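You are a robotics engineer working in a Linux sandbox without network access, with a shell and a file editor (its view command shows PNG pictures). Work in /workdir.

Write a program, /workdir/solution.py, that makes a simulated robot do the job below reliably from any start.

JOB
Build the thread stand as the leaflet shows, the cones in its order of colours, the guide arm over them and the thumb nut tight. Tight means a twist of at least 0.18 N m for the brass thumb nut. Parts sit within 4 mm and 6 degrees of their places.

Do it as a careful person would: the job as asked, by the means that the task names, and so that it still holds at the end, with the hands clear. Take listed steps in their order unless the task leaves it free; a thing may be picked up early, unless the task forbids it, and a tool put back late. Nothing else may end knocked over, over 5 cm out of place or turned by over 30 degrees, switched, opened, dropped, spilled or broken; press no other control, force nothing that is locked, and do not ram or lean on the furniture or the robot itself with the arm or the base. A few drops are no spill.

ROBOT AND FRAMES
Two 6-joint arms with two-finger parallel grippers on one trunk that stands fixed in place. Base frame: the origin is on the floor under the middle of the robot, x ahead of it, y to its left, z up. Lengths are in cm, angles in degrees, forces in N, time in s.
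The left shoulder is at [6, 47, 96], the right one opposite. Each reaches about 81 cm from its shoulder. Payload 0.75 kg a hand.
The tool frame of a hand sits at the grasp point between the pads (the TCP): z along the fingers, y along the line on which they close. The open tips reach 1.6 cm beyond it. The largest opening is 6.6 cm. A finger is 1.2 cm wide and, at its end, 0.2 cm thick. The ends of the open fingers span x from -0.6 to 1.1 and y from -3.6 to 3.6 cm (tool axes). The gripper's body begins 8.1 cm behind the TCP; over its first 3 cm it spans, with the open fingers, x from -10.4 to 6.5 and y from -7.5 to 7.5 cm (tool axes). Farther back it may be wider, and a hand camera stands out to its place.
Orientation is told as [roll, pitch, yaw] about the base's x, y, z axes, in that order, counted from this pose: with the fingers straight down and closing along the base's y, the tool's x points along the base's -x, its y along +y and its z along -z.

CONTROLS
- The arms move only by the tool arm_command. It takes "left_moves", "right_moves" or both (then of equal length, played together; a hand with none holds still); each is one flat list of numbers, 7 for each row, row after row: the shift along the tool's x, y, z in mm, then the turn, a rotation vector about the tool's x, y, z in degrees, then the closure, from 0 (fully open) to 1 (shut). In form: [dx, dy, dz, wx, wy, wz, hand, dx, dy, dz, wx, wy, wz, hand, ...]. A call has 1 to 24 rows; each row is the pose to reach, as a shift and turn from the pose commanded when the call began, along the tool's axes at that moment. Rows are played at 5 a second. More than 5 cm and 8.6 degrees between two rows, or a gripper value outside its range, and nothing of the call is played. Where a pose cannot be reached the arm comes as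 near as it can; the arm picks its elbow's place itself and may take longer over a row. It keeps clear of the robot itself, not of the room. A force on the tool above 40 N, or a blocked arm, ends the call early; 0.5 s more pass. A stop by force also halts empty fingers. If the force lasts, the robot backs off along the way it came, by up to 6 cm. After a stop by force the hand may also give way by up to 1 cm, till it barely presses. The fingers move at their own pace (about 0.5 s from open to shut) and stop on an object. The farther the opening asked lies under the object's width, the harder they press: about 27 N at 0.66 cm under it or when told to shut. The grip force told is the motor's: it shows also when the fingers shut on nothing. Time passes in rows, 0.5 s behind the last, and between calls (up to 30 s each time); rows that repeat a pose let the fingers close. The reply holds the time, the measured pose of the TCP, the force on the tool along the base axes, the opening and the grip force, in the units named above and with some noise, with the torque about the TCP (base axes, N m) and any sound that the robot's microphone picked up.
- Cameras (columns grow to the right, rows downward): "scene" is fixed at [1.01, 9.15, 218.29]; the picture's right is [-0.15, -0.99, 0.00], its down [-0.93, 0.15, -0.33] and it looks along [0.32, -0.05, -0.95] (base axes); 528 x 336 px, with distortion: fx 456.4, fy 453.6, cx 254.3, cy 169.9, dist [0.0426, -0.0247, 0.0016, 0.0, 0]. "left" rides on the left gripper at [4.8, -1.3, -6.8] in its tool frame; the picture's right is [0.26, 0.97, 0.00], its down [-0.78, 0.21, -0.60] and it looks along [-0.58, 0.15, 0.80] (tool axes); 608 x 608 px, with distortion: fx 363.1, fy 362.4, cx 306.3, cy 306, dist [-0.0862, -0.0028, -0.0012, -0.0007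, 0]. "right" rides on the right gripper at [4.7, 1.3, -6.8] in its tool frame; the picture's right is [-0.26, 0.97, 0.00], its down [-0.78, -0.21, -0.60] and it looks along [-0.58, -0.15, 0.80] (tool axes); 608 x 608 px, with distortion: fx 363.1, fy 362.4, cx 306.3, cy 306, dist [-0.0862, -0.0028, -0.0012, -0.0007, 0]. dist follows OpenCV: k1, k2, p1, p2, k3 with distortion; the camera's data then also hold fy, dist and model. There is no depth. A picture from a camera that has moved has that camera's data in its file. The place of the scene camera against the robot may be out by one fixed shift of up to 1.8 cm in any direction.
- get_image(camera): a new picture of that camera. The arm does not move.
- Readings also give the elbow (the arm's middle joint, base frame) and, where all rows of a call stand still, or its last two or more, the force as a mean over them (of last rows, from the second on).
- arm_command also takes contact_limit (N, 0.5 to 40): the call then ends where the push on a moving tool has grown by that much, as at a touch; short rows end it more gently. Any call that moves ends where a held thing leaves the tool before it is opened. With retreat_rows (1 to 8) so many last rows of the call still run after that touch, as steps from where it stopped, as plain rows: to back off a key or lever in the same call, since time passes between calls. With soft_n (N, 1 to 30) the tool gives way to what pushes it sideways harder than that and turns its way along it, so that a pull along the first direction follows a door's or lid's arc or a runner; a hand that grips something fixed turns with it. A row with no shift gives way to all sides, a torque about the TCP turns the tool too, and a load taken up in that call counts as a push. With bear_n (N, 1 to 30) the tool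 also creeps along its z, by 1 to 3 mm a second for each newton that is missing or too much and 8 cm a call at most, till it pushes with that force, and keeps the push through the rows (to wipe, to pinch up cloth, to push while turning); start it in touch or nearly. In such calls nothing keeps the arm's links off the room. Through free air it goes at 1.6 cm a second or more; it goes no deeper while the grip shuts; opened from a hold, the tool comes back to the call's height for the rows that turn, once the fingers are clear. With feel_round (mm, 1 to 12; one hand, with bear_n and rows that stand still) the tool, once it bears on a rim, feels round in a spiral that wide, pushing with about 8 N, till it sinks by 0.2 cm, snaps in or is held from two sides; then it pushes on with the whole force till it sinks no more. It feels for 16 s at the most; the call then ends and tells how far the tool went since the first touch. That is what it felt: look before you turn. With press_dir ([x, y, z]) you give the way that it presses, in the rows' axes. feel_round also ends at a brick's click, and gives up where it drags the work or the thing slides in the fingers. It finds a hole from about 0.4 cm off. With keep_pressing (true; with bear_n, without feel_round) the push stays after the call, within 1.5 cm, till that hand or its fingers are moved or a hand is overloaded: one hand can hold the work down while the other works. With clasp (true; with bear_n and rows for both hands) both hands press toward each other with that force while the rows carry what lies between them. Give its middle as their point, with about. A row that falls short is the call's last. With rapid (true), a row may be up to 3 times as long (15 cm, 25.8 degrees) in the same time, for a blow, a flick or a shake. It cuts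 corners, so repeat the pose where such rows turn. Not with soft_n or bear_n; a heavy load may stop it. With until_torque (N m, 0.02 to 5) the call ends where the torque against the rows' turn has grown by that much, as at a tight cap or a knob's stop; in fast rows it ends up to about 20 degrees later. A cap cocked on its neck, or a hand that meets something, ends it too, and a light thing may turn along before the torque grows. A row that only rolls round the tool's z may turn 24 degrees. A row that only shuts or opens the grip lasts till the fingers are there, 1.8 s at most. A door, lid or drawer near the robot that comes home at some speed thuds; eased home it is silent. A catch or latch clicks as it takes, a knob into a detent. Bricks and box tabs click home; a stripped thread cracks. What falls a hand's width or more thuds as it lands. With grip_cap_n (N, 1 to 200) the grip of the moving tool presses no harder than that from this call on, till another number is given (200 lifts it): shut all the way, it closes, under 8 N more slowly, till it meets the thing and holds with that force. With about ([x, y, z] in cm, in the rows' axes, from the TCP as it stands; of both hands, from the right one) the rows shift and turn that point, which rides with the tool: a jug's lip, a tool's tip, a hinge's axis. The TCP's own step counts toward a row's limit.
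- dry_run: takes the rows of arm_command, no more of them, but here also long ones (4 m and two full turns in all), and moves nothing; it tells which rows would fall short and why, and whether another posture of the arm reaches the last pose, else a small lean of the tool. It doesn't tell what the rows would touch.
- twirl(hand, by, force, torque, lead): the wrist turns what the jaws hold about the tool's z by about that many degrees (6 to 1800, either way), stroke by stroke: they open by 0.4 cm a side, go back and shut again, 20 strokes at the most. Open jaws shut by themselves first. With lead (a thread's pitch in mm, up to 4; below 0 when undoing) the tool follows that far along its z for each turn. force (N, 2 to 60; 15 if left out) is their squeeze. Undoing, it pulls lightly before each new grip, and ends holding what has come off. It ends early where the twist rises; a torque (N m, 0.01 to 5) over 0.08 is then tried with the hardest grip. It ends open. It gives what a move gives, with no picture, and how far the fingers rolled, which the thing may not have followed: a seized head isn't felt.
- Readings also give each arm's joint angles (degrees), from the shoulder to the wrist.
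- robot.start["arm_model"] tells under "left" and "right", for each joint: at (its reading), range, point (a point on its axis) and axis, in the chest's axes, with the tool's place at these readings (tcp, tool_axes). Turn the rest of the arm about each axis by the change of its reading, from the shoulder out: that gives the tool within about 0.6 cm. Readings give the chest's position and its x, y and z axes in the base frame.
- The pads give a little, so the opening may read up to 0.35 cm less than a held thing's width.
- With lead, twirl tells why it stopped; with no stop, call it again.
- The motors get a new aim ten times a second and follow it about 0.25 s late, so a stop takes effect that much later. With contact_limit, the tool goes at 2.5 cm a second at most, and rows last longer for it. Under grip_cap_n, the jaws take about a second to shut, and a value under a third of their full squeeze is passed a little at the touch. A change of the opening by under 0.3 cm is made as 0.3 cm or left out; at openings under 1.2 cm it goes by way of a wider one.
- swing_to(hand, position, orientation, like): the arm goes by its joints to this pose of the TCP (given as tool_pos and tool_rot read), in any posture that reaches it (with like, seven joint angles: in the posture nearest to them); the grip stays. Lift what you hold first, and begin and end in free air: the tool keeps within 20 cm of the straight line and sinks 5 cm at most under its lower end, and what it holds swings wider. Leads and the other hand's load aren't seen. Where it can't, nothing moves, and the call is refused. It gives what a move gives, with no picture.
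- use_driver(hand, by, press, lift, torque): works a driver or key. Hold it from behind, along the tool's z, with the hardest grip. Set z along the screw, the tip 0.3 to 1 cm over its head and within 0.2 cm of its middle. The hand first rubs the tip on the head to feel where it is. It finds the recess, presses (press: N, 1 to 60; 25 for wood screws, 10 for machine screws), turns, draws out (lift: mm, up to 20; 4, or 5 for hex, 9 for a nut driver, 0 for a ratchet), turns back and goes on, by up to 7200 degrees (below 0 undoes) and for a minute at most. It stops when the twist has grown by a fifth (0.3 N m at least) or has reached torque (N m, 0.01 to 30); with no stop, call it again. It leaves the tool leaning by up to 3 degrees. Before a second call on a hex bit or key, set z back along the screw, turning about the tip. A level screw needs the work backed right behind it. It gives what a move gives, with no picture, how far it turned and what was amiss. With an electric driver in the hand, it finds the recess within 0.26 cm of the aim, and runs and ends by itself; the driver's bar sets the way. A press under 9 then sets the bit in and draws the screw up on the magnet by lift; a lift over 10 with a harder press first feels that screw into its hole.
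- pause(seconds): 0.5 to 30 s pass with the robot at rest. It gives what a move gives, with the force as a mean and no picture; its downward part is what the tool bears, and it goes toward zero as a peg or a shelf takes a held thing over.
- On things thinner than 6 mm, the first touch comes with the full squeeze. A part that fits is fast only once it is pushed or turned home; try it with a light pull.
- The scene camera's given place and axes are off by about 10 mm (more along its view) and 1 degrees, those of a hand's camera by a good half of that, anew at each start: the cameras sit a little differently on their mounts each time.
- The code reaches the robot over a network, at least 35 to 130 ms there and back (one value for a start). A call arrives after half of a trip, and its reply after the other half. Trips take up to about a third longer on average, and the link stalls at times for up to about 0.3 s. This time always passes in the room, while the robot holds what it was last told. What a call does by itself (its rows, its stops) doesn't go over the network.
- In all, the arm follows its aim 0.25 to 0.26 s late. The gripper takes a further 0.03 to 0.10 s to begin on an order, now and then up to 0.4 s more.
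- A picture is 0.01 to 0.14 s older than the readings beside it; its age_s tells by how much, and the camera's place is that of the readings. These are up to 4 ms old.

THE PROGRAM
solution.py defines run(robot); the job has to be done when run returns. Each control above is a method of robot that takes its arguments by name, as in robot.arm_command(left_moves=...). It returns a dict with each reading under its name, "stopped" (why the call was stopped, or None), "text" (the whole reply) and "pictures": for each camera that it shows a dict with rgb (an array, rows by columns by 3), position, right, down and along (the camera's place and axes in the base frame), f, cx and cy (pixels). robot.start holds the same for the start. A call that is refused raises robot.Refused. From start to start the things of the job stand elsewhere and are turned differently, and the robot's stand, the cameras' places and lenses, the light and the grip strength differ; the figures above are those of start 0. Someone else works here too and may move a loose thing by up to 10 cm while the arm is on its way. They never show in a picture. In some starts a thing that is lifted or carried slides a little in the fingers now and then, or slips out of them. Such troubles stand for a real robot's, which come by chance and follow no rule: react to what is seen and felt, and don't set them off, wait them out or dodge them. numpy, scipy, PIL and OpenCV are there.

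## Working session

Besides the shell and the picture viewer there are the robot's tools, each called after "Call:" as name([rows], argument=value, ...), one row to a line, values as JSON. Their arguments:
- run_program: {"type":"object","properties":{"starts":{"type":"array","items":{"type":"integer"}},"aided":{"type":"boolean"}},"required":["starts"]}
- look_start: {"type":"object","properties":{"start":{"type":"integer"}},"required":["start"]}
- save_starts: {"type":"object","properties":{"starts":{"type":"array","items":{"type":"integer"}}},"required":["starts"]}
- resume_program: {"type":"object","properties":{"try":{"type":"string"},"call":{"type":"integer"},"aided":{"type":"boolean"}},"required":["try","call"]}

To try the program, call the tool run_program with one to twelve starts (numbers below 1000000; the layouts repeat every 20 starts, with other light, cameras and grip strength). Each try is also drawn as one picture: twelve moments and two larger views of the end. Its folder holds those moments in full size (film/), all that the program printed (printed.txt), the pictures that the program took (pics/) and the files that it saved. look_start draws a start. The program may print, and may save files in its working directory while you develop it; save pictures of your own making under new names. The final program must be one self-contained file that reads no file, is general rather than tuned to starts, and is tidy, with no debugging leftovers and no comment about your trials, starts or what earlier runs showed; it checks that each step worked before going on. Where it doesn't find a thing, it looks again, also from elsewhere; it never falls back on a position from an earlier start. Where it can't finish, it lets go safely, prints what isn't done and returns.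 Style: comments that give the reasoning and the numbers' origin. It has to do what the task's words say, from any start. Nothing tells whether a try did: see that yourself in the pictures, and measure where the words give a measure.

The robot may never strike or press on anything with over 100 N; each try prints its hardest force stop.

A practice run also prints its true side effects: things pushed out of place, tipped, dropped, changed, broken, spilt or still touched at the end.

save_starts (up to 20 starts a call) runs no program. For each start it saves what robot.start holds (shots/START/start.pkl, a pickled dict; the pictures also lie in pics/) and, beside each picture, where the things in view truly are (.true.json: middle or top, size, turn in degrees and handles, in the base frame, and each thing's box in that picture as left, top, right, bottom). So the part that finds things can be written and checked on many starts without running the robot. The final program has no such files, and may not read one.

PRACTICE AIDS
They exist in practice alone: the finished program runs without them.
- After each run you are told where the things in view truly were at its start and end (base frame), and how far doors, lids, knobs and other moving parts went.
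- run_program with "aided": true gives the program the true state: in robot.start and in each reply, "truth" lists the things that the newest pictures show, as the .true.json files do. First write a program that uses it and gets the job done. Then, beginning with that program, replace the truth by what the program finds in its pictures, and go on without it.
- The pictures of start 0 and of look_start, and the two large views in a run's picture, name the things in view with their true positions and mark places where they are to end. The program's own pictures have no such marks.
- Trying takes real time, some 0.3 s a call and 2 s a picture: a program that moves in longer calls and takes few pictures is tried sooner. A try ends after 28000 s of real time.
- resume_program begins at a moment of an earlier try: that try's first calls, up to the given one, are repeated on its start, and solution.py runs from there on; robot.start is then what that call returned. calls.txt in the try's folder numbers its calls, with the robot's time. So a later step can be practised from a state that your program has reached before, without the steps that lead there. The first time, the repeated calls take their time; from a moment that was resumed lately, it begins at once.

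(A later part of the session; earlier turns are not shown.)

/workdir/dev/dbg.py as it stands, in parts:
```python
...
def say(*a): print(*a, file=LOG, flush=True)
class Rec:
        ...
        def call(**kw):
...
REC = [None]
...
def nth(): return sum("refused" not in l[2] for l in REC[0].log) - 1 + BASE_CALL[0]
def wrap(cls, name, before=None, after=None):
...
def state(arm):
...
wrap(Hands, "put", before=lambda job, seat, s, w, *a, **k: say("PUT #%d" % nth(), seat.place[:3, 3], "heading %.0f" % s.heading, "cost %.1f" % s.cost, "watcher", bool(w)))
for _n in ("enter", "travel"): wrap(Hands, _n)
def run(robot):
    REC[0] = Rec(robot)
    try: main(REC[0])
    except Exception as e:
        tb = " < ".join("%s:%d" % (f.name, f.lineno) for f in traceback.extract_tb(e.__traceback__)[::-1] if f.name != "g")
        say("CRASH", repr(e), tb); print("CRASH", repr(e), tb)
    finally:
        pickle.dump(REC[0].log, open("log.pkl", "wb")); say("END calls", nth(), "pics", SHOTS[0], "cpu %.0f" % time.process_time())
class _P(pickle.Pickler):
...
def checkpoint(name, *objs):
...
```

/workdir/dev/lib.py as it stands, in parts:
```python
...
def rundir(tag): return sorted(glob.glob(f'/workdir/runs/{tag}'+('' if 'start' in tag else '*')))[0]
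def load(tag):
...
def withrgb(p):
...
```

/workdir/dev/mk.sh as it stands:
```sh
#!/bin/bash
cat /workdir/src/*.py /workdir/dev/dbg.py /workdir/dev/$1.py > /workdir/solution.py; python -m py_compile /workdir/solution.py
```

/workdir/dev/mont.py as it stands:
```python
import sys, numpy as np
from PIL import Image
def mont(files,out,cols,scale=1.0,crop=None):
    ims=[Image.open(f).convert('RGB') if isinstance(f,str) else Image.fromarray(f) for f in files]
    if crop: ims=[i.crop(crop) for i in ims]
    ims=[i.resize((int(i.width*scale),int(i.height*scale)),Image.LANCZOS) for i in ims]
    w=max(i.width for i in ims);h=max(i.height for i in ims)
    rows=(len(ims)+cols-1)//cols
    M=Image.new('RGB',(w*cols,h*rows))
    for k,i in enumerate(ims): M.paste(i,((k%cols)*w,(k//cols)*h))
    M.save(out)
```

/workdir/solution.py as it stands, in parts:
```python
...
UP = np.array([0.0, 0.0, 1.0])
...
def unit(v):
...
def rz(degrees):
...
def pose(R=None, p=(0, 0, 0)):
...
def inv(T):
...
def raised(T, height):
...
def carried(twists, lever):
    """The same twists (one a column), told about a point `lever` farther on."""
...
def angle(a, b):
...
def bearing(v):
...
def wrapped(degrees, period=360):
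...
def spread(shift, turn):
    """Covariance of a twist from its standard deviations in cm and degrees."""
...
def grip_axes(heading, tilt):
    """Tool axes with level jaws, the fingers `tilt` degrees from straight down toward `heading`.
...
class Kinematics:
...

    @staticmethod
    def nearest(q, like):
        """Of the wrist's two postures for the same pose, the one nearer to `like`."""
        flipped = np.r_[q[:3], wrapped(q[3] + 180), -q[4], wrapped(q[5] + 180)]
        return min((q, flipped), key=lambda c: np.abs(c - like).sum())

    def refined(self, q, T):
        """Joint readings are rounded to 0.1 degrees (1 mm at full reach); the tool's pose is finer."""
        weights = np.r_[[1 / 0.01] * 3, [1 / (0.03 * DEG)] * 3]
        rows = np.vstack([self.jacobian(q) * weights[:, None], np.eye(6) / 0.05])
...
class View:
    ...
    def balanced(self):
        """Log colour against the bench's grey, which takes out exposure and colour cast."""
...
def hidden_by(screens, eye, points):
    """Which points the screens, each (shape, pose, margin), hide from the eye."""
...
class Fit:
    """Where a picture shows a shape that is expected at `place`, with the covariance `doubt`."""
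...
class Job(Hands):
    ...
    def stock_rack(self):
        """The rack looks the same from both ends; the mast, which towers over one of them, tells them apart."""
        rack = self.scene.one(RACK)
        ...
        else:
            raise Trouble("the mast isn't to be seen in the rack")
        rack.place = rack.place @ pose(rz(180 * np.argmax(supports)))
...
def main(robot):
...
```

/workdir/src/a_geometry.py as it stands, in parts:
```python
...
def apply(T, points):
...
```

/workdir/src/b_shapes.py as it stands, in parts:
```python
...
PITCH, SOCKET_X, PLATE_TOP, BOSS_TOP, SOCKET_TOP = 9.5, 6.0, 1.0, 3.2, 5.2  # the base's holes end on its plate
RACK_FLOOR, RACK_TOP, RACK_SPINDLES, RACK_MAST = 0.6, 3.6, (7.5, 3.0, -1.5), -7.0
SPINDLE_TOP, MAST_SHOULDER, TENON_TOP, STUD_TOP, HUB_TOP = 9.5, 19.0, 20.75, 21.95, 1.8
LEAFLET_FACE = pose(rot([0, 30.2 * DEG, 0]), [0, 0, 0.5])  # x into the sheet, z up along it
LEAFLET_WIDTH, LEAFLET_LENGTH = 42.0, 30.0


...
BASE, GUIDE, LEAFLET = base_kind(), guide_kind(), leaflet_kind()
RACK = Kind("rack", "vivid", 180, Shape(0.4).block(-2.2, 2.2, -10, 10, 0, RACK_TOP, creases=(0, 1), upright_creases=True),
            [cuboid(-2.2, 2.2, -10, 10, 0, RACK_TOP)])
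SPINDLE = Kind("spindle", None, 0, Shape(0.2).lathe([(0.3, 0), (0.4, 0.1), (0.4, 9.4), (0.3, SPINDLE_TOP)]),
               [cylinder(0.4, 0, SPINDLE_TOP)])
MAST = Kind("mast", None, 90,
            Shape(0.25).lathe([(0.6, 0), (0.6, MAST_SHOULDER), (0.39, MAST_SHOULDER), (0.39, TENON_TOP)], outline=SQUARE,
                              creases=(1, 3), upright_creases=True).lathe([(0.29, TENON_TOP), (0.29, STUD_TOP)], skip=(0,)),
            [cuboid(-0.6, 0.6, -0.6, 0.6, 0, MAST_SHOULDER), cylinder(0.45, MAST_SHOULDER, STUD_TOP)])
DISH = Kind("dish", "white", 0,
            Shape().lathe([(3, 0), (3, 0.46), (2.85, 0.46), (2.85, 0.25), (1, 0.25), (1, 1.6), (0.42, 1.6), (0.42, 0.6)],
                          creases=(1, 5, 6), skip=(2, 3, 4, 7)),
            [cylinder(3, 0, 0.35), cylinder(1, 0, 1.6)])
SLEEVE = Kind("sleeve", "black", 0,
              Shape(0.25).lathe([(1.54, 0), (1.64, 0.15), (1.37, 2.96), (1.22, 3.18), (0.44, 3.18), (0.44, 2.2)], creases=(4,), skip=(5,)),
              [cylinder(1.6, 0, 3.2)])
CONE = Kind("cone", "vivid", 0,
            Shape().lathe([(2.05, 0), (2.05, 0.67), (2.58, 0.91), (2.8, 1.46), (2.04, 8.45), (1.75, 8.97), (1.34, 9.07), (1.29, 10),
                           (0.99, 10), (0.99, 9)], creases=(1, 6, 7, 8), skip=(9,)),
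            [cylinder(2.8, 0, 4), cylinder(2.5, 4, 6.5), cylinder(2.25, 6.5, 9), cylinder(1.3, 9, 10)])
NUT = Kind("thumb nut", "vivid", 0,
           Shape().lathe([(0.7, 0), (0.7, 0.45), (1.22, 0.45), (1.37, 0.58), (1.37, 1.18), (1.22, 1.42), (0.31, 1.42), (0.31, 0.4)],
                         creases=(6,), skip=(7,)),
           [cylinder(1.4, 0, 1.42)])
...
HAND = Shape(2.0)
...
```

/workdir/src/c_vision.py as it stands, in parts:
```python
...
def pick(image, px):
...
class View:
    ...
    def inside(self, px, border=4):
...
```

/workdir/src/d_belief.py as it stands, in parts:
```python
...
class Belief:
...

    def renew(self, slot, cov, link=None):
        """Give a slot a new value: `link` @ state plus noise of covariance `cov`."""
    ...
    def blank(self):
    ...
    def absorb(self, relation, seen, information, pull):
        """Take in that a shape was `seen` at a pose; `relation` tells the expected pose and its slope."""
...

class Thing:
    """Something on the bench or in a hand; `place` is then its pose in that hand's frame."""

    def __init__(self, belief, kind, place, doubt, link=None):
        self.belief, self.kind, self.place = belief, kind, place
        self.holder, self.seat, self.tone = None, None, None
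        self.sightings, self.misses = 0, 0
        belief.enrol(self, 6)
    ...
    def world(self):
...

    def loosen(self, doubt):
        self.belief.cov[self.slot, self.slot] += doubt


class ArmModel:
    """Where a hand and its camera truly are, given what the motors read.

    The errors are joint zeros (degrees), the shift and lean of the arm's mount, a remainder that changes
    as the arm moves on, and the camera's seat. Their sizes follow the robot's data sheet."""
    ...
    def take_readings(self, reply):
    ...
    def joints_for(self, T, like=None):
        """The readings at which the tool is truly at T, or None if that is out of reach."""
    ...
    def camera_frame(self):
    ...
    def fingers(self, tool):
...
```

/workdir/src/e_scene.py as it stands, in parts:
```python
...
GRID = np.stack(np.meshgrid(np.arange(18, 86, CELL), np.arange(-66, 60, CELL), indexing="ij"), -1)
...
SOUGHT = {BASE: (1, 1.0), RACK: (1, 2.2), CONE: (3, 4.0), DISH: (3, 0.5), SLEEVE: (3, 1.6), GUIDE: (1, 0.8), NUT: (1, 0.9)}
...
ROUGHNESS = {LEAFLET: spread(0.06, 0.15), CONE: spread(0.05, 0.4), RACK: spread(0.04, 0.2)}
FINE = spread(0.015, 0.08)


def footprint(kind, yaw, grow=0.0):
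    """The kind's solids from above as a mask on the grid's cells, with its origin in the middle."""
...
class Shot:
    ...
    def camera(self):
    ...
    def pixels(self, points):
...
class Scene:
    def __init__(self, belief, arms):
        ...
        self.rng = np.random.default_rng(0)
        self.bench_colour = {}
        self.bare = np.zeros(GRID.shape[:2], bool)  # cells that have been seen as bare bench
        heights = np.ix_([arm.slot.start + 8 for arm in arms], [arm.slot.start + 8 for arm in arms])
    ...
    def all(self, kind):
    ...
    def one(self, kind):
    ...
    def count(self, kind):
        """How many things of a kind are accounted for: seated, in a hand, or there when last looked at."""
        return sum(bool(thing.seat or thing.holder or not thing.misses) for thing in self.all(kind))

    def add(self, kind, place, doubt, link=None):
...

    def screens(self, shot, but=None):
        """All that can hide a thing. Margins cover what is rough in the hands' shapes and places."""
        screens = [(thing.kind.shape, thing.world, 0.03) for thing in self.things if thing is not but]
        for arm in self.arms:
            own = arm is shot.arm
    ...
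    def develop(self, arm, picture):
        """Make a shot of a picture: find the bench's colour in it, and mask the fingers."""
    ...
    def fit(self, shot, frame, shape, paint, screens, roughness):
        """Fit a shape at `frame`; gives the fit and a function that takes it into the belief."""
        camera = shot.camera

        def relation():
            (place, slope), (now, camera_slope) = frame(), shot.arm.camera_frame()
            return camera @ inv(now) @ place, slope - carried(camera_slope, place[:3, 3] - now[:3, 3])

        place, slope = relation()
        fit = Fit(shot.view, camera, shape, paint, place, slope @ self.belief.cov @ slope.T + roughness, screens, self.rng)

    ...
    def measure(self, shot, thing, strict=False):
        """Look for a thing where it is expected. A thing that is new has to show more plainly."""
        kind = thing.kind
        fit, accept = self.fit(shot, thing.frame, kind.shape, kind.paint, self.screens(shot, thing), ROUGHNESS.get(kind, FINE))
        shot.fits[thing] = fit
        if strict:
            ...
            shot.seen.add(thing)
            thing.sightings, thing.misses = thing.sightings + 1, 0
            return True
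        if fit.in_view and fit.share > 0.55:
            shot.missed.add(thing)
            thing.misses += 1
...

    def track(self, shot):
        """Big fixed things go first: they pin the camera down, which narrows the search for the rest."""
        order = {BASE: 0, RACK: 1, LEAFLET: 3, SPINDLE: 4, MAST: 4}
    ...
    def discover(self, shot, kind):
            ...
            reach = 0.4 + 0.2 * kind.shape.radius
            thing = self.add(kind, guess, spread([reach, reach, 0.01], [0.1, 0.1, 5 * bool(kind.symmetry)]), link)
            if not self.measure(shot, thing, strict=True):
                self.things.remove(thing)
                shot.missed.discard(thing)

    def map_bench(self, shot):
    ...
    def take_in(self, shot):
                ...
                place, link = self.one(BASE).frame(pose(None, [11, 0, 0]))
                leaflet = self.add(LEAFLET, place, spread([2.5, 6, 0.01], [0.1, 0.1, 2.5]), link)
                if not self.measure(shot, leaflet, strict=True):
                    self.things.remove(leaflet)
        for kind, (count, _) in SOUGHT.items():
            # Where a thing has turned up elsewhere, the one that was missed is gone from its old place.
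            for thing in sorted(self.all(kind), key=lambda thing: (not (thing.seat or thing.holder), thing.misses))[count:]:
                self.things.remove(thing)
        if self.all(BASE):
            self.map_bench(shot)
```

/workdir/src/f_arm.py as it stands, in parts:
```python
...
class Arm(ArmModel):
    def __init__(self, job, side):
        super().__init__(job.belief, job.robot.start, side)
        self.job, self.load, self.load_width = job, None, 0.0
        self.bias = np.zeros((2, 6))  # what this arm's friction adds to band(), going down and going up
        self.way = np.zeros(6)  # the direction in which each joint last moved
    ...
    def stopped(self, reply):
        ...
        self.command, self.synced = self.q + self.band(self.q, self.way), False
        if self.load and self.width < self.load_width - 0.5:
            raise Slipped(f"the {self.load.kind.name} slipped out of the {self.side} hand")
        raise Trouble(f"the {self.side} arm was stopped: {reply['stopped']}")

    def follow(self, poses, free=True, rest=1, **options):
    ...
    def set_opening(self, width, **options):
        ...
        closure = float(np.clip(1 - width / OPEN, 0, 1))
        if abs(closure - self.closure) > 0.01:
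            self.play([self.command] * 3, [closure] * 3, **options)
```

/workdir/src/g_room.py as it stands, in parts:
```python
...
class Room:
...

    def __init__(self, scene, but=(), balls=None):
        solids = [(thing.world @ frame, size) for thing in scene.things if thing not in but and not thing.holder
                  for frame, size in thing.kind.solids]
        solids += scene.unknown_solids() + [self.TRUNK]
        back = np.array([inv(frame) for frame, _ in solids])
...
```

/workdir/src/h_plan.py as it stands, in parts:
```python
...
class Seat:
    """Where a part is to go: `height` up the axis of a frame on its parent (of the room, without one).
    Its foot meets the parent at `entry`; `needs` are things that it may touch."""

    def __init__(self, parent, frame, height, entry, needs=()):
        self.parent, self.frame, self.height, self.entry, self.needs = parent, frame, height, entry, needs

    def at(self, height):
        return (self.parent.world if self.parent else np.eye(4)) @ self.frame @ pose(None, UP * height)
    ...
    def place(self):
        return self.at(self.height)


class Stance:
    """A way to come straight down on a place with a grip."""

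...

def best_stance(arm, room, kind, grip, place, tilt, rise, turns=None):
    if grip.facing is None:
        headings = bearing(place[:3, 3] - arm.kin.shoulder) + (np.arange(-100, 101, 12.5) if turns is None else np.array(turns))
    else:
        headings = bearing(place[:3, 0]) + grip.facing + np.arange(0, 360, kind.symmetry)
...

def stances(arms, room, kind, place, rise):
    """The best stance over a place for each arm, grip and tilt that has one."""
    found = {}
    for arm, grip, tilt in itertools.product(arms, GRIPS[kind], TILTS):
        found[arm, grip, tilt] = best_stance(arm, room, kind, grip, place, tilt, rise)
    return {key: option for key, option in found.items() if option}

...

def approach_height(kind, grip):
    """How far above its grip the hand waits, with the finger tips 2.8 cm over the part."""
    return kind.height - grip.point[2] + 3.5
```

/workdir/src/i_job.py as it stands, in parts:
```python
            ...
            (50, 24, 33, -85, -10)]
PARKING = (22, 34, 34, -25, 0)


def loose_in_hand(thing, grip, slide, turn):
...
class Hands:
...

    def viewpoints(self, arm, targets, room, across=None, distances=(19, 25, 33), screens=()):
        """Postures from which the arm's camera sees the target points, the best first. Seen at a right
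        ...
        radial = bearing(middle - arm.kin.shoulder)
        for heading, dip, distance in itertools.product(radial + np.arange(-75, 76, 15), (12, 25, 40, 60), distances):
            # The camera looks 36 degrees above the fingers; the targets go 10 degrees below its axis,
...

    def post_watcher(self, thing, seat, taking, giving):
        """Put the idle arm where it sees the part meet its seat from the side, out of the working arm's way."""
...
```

```bash
cd /workdir; d=$(ls -d runs/* | tail -1); echo $d; grep -v '^    o\|^   #\|CHECKP' $d/dbg.txt | cut -c1-330
```

```text
runs/015_start9
90.96855650852018 -1.0314434914798127
STROKE 0 t509 F[-8.8, -14.0, -1.9] M[0.15, 0.0, 0.14] w2.64 g33 [-0.02  0.02 -0.04] [-0.03 -0.3   0.25] [('ast', [50.5, 0.0, 86.0], -2.0), ('arm', [47.7, 0.1, 94.8], -92.0), ('nut', [50.5, 0.0, 96.6], 157.0)] turned -91.0 z 21.02
STROKE 1 t526 F[-7.7, -13.1, -1.2] M[0.21, -0.11, 0.16] w2.66 g32 [ 0.08  0.04 -0.01] [-0.32 -0.25  0.26] [('ast', [50.5, 0.0, 86.0], -2.0), ('arm', [47.7, 0.0, 94.8], -92.0), ('nut', [50.5, -0.1, 96.5], 66.0)] turned -91.0 z 21.00
STROKE 2 t542 F[-7.9, -14.5, -2.5] M[0.21, -0.03, 0.17] w2.66 g33 [ 0.07  0.02 -0.02] [-0.22 -0.24 -0.13] [('ast', [50.5, 0.0, 86.0], -2.0), ('arm', [47.8, 0.1, 94.9], -93.0), ('nut', [50.5, -0.1, 96.5], -25.0)] turned -91.0 z 20.99
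STROKE 3 t560 F[-7.0, -12.4, -2.9] M[0.27, -0.11, 0.16] w2.68 g33 [ 0.1  -0.01 -0.07] [-0.25 -0.12  0.04] [('ast', [50.5, 0.0, 86.0], -2.0), ('arm', [47.7, 0.1, 94.9], -93.0), ('nut', [50.5, 0.0, 96.5], -116.0)] turned -91.0 z 20.96
STROKE 4 t576 F[-4.8, -8.1, -1.5] M[-0.06, 0.04, 0.55] w2.64 g33 [ 0.14 -0.09 -0.07] [ 0.88 -0.26 -1.14] [('ast', [50.5, 0.0, 86.0], -4.0), ('arm', [47.8, 0.2, 94.9], -95.0), ('nut', [50.5, 0.0, 96.5], -161.0)] turned -45.0 z 20.95
STOPPED stopped in row 8 (right hand): the torque grew by the amount asked; the commanded pose is now the measured one
clock: 589.4
left_tool_pos: [46.82, 9.75, 101.76]
left_tool_rot: [-1.8, -54.4, -71.2]
left_wrist_force: [0.5, -0.4, -0.4]
left_torque: [0.0, 0.03, -0.02]
left_width: 6.6
left_grasp_force: 0.0
left_joint angles: [30.9, 15.7, 0.0, 93.5, 57.3, 40.7, -76.5]
left_elbow: [17.9, 39.89, 123.3]
right_tool_po
STROKE 5 t589 F[-8.7, -7.1, -0.2] M[-0.06, -0.14, -0.07] w2.64 g33 [ 0.11  0.18 -0.18] [  0.82   0.55 -65.6 ] [('ast', [50.4, -0.1, 86.2], 0.0), ('arm', [47.6, -0.1, 95.1], -91.0), ('nut', [50.3, -0.1, 96.7], -157.0)] turned 0.0 z 20.93
STOPPED stopped in row 8 (right hand): the torque grew by the amount asked; the commanded pose is now the measured one
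clock: 599.9
left_tool_pos: [46.82, 9.75, 101.76]
left_tool_rot: [-1.8, -54.4, -71.2]
left_wrist_force: [-0.1, 0.0, -0.2]
left_torque: [-0.03, -0.01, -0.01]
left_width: 6.6
left_grasp_force: 0.1
left_joint angles: [30.9, 15.7, 0.0, 93.5, 57.3, 40.7, -76.5]
left_elbow: [17.9, 39.89, 123.3]
right_tool
STROKE 6 t600 F[-8.6, -7.5, 0.1] M[0.1, -0.2, 0.01] w2.64 g33 [ 0.02  0.15 -0.04] [  0.88   0.63 -61.47] [('ast', [50.4, -0.1, 86.0], -1.0), ('arm', [47.6, -0.1, 94.9], -91.0), ('nut', [50.3, -0.1, 96.5], -158.0)] turned -1.0 z 20.94
STROKE 7 t613 F[-8.4, -13.4, -1.8] M[0.12, -0.03, 0.63] w2.64 g33 [ 0.05 -0.03  0.02] [ 0.64 -0.17 -0.87] [('ast', [50.5, 0.0, 86.0], -4.0), ('arm', [47.8, 0.2, 94.9], -95.0), ('nut', [50.5, 0.0, 96.5], -164.0)] turned -6.0 z 20.92
END calls 466 pics 8 cpu 10
```

```bash
cd /workdir; for d in runs/00[6-9]* runs/01*; do echo $d $(stat -c '%y' $d/solution.py $d/film.png $d/calls.txt 2>/dev/null | cut -c12-19 | tr '\n' ' ') $(ls $d/pics | wc -l) $(wc -l < $d/calls.txt); done; stat -c '%y %n' runs/007_start9/o001.jpg runs/007_start9/o155.jpg runs/014_start9/o001.jpg runs/014_start9/o025.jpg; du -sh runs; df -h /workdir | tail -1
```

```text
runs/006_start23 03:17:43 00:00:00 00:00:00 30 42
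runs/006_start26 03:17:55 00:00:00 00:00:00 30 42
runs/006_start32 03:17:42 00:00:00 00:00:00 30 42
runs/006_start33 03:17:43 00:00:00 00:00:00 30 42
runs/006_start35 03:17:57 00:00:00 00:00:00 30 42
runs/006_start37 03:17:42 00:00:00 00:00:00 30 42
runs/007_start9 03:37:17 00:00:00 00:00:00 316 316
runs/008_start9 03:49:56 00:00:00 00:00:00 94 109
runs/009_start9 03:53:12 00:00:00 00:00:00 8 123
runs/010_start9 03:55:21 00:00:00 00:00:00 60 184
runs/011_start9 03:57:50 00:00:00 00:00:00 0 84
runs/012_start9 03:59:18 00:00:00 00:00:00 0 185
runs/013_start9 04:01:26 00:00:00 00:00:00 36 217
runs/014_start9 04:02:43 00:00:00 00:00:00 150 451
runs/015_start9 04:08:56 00:00:00 00:00:00 48 466
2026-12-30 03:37:25.720970850 +0000 runs/007_start9/o001.jpg
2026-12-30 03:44:45.486359787 +0000 runs/007_start9/o155.jpg
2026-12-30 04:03:06.133281933 +0000 runs/014_start9/o001.jpg
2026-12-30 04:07:36.901963093 +0000 runs/014_start9/o025.jpg
402M	runs
/dev/vda        252G  1.9G   80G   3% /ls: cannot access 'runs/011_start9/pics': No such file or directory
ls: cannot access 'runs/012_start9/pics': No such file or directory
```

```bash
cd /workdir/dev; cat s1.py s5.py; python - <<'E'
from lib import *
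log=pickle.load(open(rundir('015')+'/log.pkl','rb'))
t=[l[2]['text'] for l in log if l[0]=='arm_command']
print(t[-1]); 
ls=set()
for d in glob.glob('/workdir/runs/0[01][0-9]*/log.pkl'):
    try: L=pickle.load(open(d,'rb'))
    except Exception: continue
    for l in L:
        if isinstance(l,tuple) and isinstance(l[2],dict):
            for x in l[2].get('text','').splitlines(): ls.add(x.split(':')[0][:60])
print([x for x in ls if not x.startswith(('left_','right_','stopped in'))][:30])
E
```

```text
from lib import *
def survey(tag,show=False,verbose=True,leaf=True):
    log=load(tag); start=log[0][2]; B=Belief(); arms={s:ArmModel(B,start,s) for s in('left','right')}; sc=Scene(B,list(arms.values())); ims=[]; shots=sc.shots=[]
    for name,kw,r in log[1:]:
        if 'left_width' in r:
            for a in arms.values(): a.take_readings(r)
        for c,p in (r.get('pictures') or {}).items():
            if c=='scene': continue
            t0=time.time(); p=withrgb(p); a=arms[c]
            shot=sc.develop(a,p)
            sc.track(shot); t1=time.time()
            if not sc.all(BASE): sc.discover(shot,BASE)
            if sc.all(BASE):
                if not sc.all(LEAFLET) and leaf:
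                    T,S=sc.one(BASE).frame(pose(None,[11,2,0])); l=sc.add(LEAFLET,T,spread([2,6,.01],[.1,.1,2]),S)
                    if not sc.measure(shot,l): sc.things.remove(l)
                for k in SOUGHT:
                    if len(sc.all(k))<SOUGHT[k][0]: sc.discover(shot,k)
            if verbose: print(os.path.basename(p['file']),'%.1f %.1f'%(t1-t0,time.time()-t1),' '.join('%s%s %.2f/%.2f/%.0f/%.1f'%('+' if t in shot.seen else '-',t if t=='fingers' else t.kind.name[:4],f.support,f.contrast,f.blur,getattr(f,'surprise',9)) for t,f in shot.fits.items() if f.in_view and (t not in shot.seen or verbose>1)))
            shot.C=shot.camera; shot.B=sc.one(BASE).place if sc.all(BASE) else None; shot.scr=sc.screens(shot); shots.append(shot)
            if show: ims.append(overlay(shot))
    tr=truth_places(start['truth']); b=sc.one(BASE).place; tb=[T for k,T in tr if k is BASE][0]; A=tb@inv(b); out=[]
    for t in sc.things:
        c=[T for k,T in tr if k is t.kind]
        if not c: continue
        e=min((twist_between(T,A@t.place) for T in c),key=lambda e:np.linalg.norm(e[:3])); out.append('%s(%d) %.2f,%.2f'%(t.kind.name[:4],t.sightings,e[0],e[1])+(',%.1f'%(e[5]/DEG) if t.kind.symmetry else ''))
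    print(tag,len(sc.things),'base off',twist_between(tb,b)[:3],' '.join(out))
    return sc,ims
if __name__=='__main__':
    sc,ims=survey(sys.argv[1],True,2); mont([ims[i] for i in (0,1,4,6,8,11)],'../v/a.png',3,.85)
from lib import *
L=pickle.load(open('lay.pkl','rb'))
class J: pass
def world(i):
    job=J(); job.belief=Belief(); job.robot=J(); job.robot.start=pickle.load(open(f'../shots/{i}/start.pkl','rb'))
    arms=[Arm(job,s) for s in('left','right')]; sc=Scene(job.belief,arms)
    for k,T in truth_places(L[i]): sc.add(k,T,FINE)
    return arms,sc
def fmt(c): return '--' if c[1] is None else '%s%d(%d>%d)%.1f'%(c[1].arm.side[0],c[1].tilt,wrapped(c[1].heading),wrapped(c[2].heading),c[0])
if __name__=='__main__':
  for i in map(int,sys.argv[1:]):
    t0=time.time(); arms,sc=world(i); base=sc.one(BASE); out=[]
    for kind,h,entry in ((SPINDLE,.6,3.2),(DISH,3.2,10.1),(SLEEVE,4.8,10.1),(CONE,3.5,10.1),(MAST,.6,5.2),(GUIDE,19.6,22.55),(NUT,21.4,22.55)):
        left=sc.all(kind); o=kind.name[:4]+':'
        for p in ([(0,9.5),(0,0),(0,-9.5)][::1 if kind is SPINDLE else -1] if kind in (SPINDLE,DISH,SLEEVE,CONE) else [(6,0)]):
            if not left: break
            place=base.place@pose(None,[*p,h]); near=[t for t in sc.things if t is not base and np.linalg.norm(t.place[:2,3]-place[:2,3])<1]
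            best=None
            for t in left:
                room=Room(sc,[t]+near); giving=stances(arms,room,kind,place,entry-h+2); c=best_carry(stances(arms,Room(sc,[t]),kind,t.place,5),giving)
                if best is None or c[0]<best[0][0]: best=(c,t,min((g for g in giving.values()),key=lambda g:g.cost+g.grip.cost,default=None))
            c,t,g=best; o+=' '+fmt(c)+('' if c[0]<3.5 else '[%s]'%('NONE' if g is None else '%s%d %.1f'%(g.arm.side[0],g.tilt,g.cost)))+('' if len(GRIPS[kind])==1 or not c[1] else 'g%d'%GRIPS[kind].index(c[1].grip))+('' if stances(arms,Room(sc,[t]),kind,t.place,5) else 'NOPICK')
            t.place=place; left.remove(t)
        out.append(o)
    print(i,'%.0fs'%(time.time()-t0),' '.join(out),flush=True)
clock: 614.1
left_tool_pos: [46.83, 9.75, 101.76]
left_tool_rot: [-1.8, -54.4, -71.2]
left_wrist_force: [0.6, -0.3, 0.9]
left_mean force: [-0.14, 0.08, 0.09]
left_torque: [-0.03, 0.01, 0.0]
left_width: 6.6
left_grasp_force: 0.1
left_joint angles: [30.9, 15.7, 0.0, 93.5, 57.3, 40.7, -76.5]
left_elbow: [17.9, 39.89, 123.3]
right_tool_pos: [49.95, -0.01, 98.03]
right_tool_rot: [2.6, -43.6, -6.8]
right_wrist_force: [-3.7, -5.9, 0.5]
right_mean force: [-5.38, -8.98, -0.89]
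right_torque: [-0.04, 0.07, -0.03]
right_width: 4.22
right_grasp_force: 0.0
right_joint angles: [57.7, 48.9, 0.0, 38.7, -39.2, 72.2, 69.0]
right_elbow: [20.2, -24.61, 111.2]
right joints allow a turn about the tool's z of: [100.0, -240.0]
chest position: [-0.01, 0.01, 95.99]
chest axes: [[1.0, 0.0, 0.0], [0.0, 1.0, 0.0], [0.0, 0.0, 1.0]]
['taken', 'clock', "left joints allow a turn about the tool's z of", 'chest axes', 'chest position', "right joints allow a turn about the tool's z of"]
```

```bash
cd /workdir/dev; export OMP_NUM_THREADS=1 OPENBLAS_NUM_THREADS=1; cat > s6.py <<'E'
from lib import *
def replay(tag,upto=None):
    log=load(tag); start=log[0][2]; B=Belief(); arms={s:ArmModel(B,start,s) for s in('left','right')}; sc=Scene(B,list(arms.values())); shots=[]
    for name,kw,r in log[1:upto]:
        if 'left_width' in r:
            for a in arms.values(): a.take_readings(r)
        for c,p in (r.get('pictures') or {}).items():
            if c=='scene': continue
            shot=sc.develop(arms[c],withrgb(p)); sc.take_in(shot); shots.append(shot); yield sc,shot
if __name__=='__main__':
    ims=[]
    for tag in sys.argv[1:]:
      for sc,shot in replay(tag,32):
        l=sc.one(LEAFLET)
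        if not l: continue
        u,v=np.meshgrid(np.arange(21,-21,-.1),np.arange(30,0,-.1)); P=apply(l.place@LEAFLET_FACE,np.stack([0*u,u,v],-1)); px=shot.pixels(P)
        ok=shot.view.inside(px)*pick(shot.view.free,px)
        print(tag,shot.arm.side,'%.2f'%ok[150:,:210].mean(),end='; ')
        if ok[150:,:210].mean()>.8: ims.append(pick(shot.view.rgb,px).astype(np.uint8))
    mont(ims[:6],'../v/a.png',3)
E
python s6.py 006_start23 006_start35
```

```text
006_start23 left 1.00; 006_start23 left 0.02; 006_start23 left 0.04; 006_start23 left 0.72; 006_start23 left 1.00; 006_start23 right 1.00; 006_start23 right 1.00; 006_start35 left 1.00; 006_start35 left 0.22; 006_start35 left 0.01; 006_start35 left 0.93; 006_start35 left 1.00; 006_start35 right 0.85; 006_start35 right 1.00; 
```

View /workdir/v/a.png

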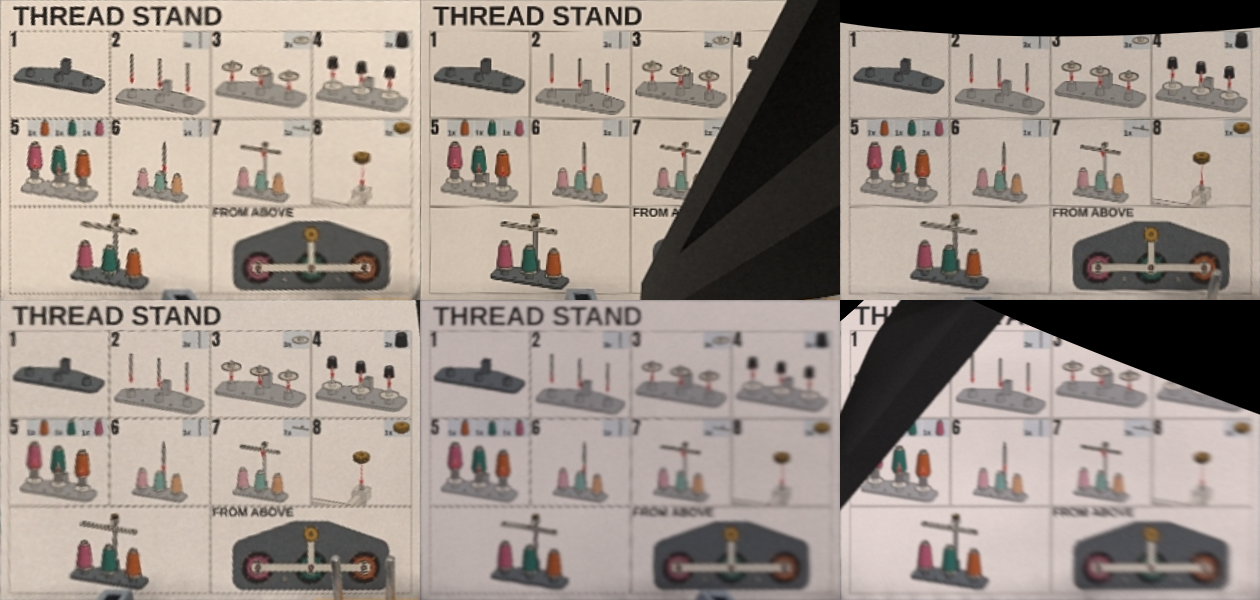

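```bash
cd /workdir; cp -r src /tmp/src_old1; python - <<'E'
def sub(p, *pairs):
    s = open(p).read()
    for a, b in pairs:
        assert s.count(a) == 1, (p, a, s.count(a))
        s = s.replace(a, b)
    open(p, 'w').write(s)

sub('src/b_shapes.py', ('''SPINDLE_TOP, MAST_SHOULDER, TENON_TOP, STUD_TOP, HUB_TOP = 9.5, 19.0, 20.75, 21.95, 1.8
''', '''SPINDLE_TOP, MAST_SHOULDER, TENON_TOP, STUD_TOP, HUB_TOP = 9.5, 19.0, 20.75, 21.95, 1.8
DISH_FLOOR, DISH_TOP = 0.25, 1.6
NUT_COLLAR, THREAD = 0.5, 0.1  # the collar slips over the stud before the thread (M6) takes hold
'''))

sub('src/d_belief.py',
('''    def renew(self, slot''', '''    def drop_last(self):
        kept = self.owners.pop().slot.start
        self.cov = self.cov[:kept, :kept].copy()

    def renew(self, slot'''),
('''class Thing:
''', '''def held_against(frame, reference):
    """A relation for Belief.absorb: a frame's pose, told as if the reference stayed where it is now."""
    was = reference()[0]

    def relation():
        (place, slope), (now, reference_slope) = frame(), reference()
        return was @ inv(now) @ place, slope - carried(reference_slope, place[:3, 3] - now[:3, 3])

    return relation


class Thing:
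'''),
('''        self.holder, self.seat, self.tone = None, None, None
''', '''        self.holder, self.seat, self.hue = None, None, np.zeros(3)
'''),
('''    def loosen(self, doubt):
        self.belief.cov[self.slot, self.slot] += doubt
''', '''    def loosen(self, doubt):
        self.belief.cov[self.slot, self.slot] += doubt

    def move_to(self, place, link, doubt):
        """Give the thing a new place, which shares the errors that `link` tells of."""
        self.place, self.holder, self.misses = place, None, 0
        self.belief.renew(self.slot, doubt, link)
'''))

sub('src/e_scene.py',
('''        camera = shot.camera

        def relation():
            (place, slope), (now, camera_slope) = frame(), shot.arm.camera_frame()
            return camera @ inv(now) @ place, slope - carried(camera_slope, place[:3, 3] - now[:3, 3])

        place, slope = relation()
        fit = Fit(shot.view, camera,''', '''        relation = held_against(frame, shot.arm.camera_frame)
        place, slope = relation()
        fit = Fit(shot.view, shot.camera,'''),
('''    def screens(self, shot, but=None):
        """All that can hide a thing. Margins cover what is rough in the hands' shapes and places."""
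        screens = [(thing.kind.shape, thing.world, 0.03) for thing in self.things if thing is not but]
''', '''    def riders(self, thing):
        return [other for other in self.things if other.seat and other.seat.parent is thing]

    def jostle(self, rod):
        """A rod that has been touched may lean by its play (0.8 degrees), and takes along what is on it."""
        link = self.belief.blank().T
        for thing in [rod] + self.riders(rod):
            link[thing.slot] = carried(np.eye(6), thing.place[:3, 3] - apply(rod.place, 1.5 * UP))
            thing.loosen(spread(0.02, [0.5, 0.5, 1.0 * bool(thing.kind.symmetry)]) * (thing is not rod))
        self.belief.cov += link @ spread(0, [0.4, 0.4, 1.5 * bool(rod.kind.symmetry)]) @ link.T

    def bed(self, rod):
        """A rod that is home has its foot in the middle of its hole's floor."""
        seat = rod.seat
        relation = held_against(rod.frame, lambda: seat.parent.frame(seat.frame))
        self.belief.absorb(relation, pose(rod.place[:3, :3], seat.place[:3, 3]), np.diag([600.0] * 3 + [0.0] * 3), np.zeros(6))

    def screens(self, shot, but=()):
        """All that can hide a thing. Margins cover what is rough in the hands' shapes and places."""
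        screens = [(thing.kind.shape, thing.world, 0.03) for thing in self.things if thing not in but]
'''),
('''        return sum(bool(thing.seat or thing.holder or not thing.misses) for thing in self.all(kind))
''', '''        return len(self.all(kind)) - len(self.strays(kind))

    def strays(self, kind):
        return [thing for thing in self.all(kind) if thing.misses and not thing.seat and not thing.holder]
'''),
('''        fit, accept = self.fit(shot, thing.frame, kind.shape, kind.paint, self.screens(shot, thing), ROUGHNESS.get(kind, FINE))
''', '''        screens = self.screens(shot, [thing] + self.strays(kind) * strict)
        fit, accept = self.fit(shot, thing.frame, kind.shape, kind.paint, screens, ROUGHNESS.get(kind, FINE))
'''),
('''            thing.sightings, thing.misses = thing.sightings + 1, 0
''', '''            thing.sightings, thing.misses = thing.sightings + 1, 0
            if kind is CONE:
                thing.hue = thing.hue + self.hue_at(shot, apply(thing.world, np.outer(np.arange(2, 7.5, 0.5), UP)), screens)
'''),
('''    def track(self, shot):
''', '''    @staticmethod
    def hue_at(shot, points, screens):
        """The sum of the hues at those of the points that are in plain view."""
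        px = shot.pixels(points)
        plain = shot.view.inside(px) & ~hidden_by(screens, shot.camera[:3, 3], points)
        return plain @ hue_of(pick(shot.view.balanced(), px[None])[0])

    def track(self, shot):
'''),
('''            thing = self.add(kind, guess, spread([reach, reach, 0.01], [0.1, 0.1, 5 * bool(kind.symmetry)]), link)
            if not self.measure(shot, thing, strict=True):
                self.things.remove(thing)
                shot.missed.discard(thing)
''', '''            self.try_out(shot, kind, guess, spread([reach, reach, 0.01], [0.1, 0.1, 5 * bool(kind.symmetry)]), link)

    def try_out(self, shot, kind, place, doubt, link):
        """Test a guess. If all of its kind are known already, it is the nearest one that went missing."""
        trial = self.add(kind, place, doubt, link)
        found = self.measure(shot, trial, strict=True)
        if found and len(self.all(kind)) <= SOUGHT.get(kind, (1,))[0]:
            return
        self.things.remove(trial)
        shot.missed.discard(trial)
        if found:
            thing = min(self.strays(kind), key=lambda stray: np.linalg.norm(stray.place[:3, 3] - trial.place[:3, 3]))
            turn = wrapped(bearing(thing.place[:3, 0]) - bearing(trial.place[:3, 0]))
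            thing.move_to(*trial.frame(pose(rz(turn - wrapped(turn, kind.symmetry or 360)))), np.zeros((6, 6)))
            thing.hue, shot.fits[thing] = trial.hue, shot.fits[trial]
            shot.seen.add(thing)
            shot.missed.discard(thing)
            for rider in self.riders(thing):
                rider.move_to(*rider.seat.linked(), IN_A_HOLE)
        self.belief.drop_last()
'''),
('''                leaflet = self.add(LEAFLET, place, spread([2.5, 6, 0.01], [0.1, 0.1, 2.5]), link)
                if not self.measure(shot, leaflet, strict=True):
                    self.things.remove(leaflet)
        for kind, (count, _) in SOUGHT.items():
            # Where a thing has turned up elsewhere, the one that was missed is gone from its old place.
            for thing in sorted(self.all(kind), key=lambda thing: (not (thing.seat or thing.holder), thing.misses))[count:]:
                self.things.remove(thing)
        if self.all(BASE):
            self.map_bench(shot)
''', '''                self.try_out(shot, LEAFLET, place, spread([2.5, 6, 0.01], [0.1, 0.1, 2.5]), link)
        if self.all(BASE):
            self.map_bench(shot)
        if self.leaflet_hues is None and self.one(LEAFLET) in shot.seen:
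            self.read_leaflet(shot)

    def read_leaflet(self, shot):
        """The cones are the three big patches of colour in the drawing of the finished stand, lower left."""
        left, up = np.meshgrid(np.arange(18, 3, -0.1), np.arange(8, 1.5, -0.1))
        leaflet = self.one(LEAFLET)
        points = apply(leaflet.place @ LEAFLET_FACE, np.dstack([0 * left, left, up]))
        px = shot.pixels(points)
        if not (shot.view.inside(px).all() and pick(shot.view.free, px).min() > 0.5) or hidden_by(
                self.screens(shot, [leaflet]), shot.camera[:3, 3], points[::8, ::8].reshape(-1, 3)).any():
            return
        tone = pick(shot.view.balanced(), px)
        tone -= np.median(tone, (0, 1))  # the paper's own tint
        mask = cv2.erode((np.ptp(tone, axis=2) > 0.45).astype(np.uint8), np.ones((3, 3)))
        _, labels, stats, middles = cv2.connectedComponentsWithStats(mask)
        areas = np.r_[stats[1:, cv2.CC_STAT_AREA], 0, 0, 0, 0]
        largest = np.argsort(-areas)[:4]
        if areas[largest[2]] > max(100, 2 * areas[largest[3]]):  # 1 square cm; a drawn cone has about 3
            patches = sorted(largest[:3] + 1, key=lambda label: middles[label, 0])
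            self.leaflet_hues = [unit(hue_of(tone[labels == label]).sum(0)) for label in patches]
'''),
('''        self.bench_colour = {}
''', '''        self.bench_colour, self.leaflet_hues = {}, None
'''),
('''FINE = spread(0.015, 0.08)
''', '''FINE = spread(0.015, 0.08)
IN_A_HOLE = spread(0.03, [0.6, 0.6, 1.5])  # 0.3 mm of play in a hole 3 cm deep
'''),
('''def footprint(kind''', '''def hue_of(tones):
    """Log colours without their brightness, as directions."""
    return unit(tones - tones.mean(-1, keepdims=True) + 1e-9)


def footprint(kind'''))

sub('src/g_room.py',
('''    def __init__(self, scene, but=(), balls=None):
        solids = [(thing.world @ frame, size) for thing in scene.things if thing not in but and not thing.holder
                  for frame, size in thing.kind.solids]
''', '''    def __init__(self, scene, but=(), balls=None, to_come=()):
        placed = [(thing.kind, thing.place) for thing in scene.things if thing not in but and not thing.holder]
        solids = [(place @ frame, size) for kind, place in [*placed, *to_come] for frame, size in kind.solids]
'''))

sub('src/h_plan.py',
('''    """Where a part is to go: `height` up the axis of a frame on its parent (of the room, without one).
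    Its foot meets the parent at `entry`; `needs` are things that it may touch."""

    def __init__(self, parent, frame, height, entry, needs=()):
        self.parent, self.frame, self.height, self.entry, self.needs = parent, frame, height, entry, needs
''', '''    """Where a part is to go: `height` up the axis of a frame on its parent (of the room, without one).
    At each of the `entries`, the highest first, its foot has to find a hole or a peg."""

    def __init__(self, parent, frame, height, *entries):
        self.parent, self.frame, self.height, self.entries = parent, frame, height, entries
        self.entry = max(entries, default=height)
'''),
('''        return self.at(self.height)
''', '''        return self.at(self.height)

    def linked(self):
        return self.parent.frame(self.frame @ pose(None, UP * self.height))
'''),
('''def stances(arms, room, kind, place, rise):
    """The best stance over a place for each arm, grip and tilt that has one."""
    found = {}
    for arm, grip, tilt in itertools.product(arms, GRIPS[kind], TILTS):
        found[arm, grip, tilt] = best_stance(arm, room, kind, grip, place, tilt, rise)
''', '''def stances(arms, room, kind, place, seat=None):
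    """The best stance over a place for each arm, grip and tilt that has one."""
    found = {}
    for arm, grip, tilt in itertools.product(arms, GRIPS[kind], TILTS):
        found[arm, grip, tilt] = best_stance(arm, room, kind, grip, place, tilt, max(hover(kind, grip), clearing(seat)))
'''),
('''def approach_height(kind, grip):
    """How far above its grip the hand waits, with the finger tips 2.8 cm over the part."""
    return kind.height - grip.point[2] + 3.5
''', '''def hover(kind, grip):
    """How far above its grip the hand waits, with the finger tips 2.8 cm over the part."""
    return kind.height - grip.point[2] + 3.5


def clearing(seat):
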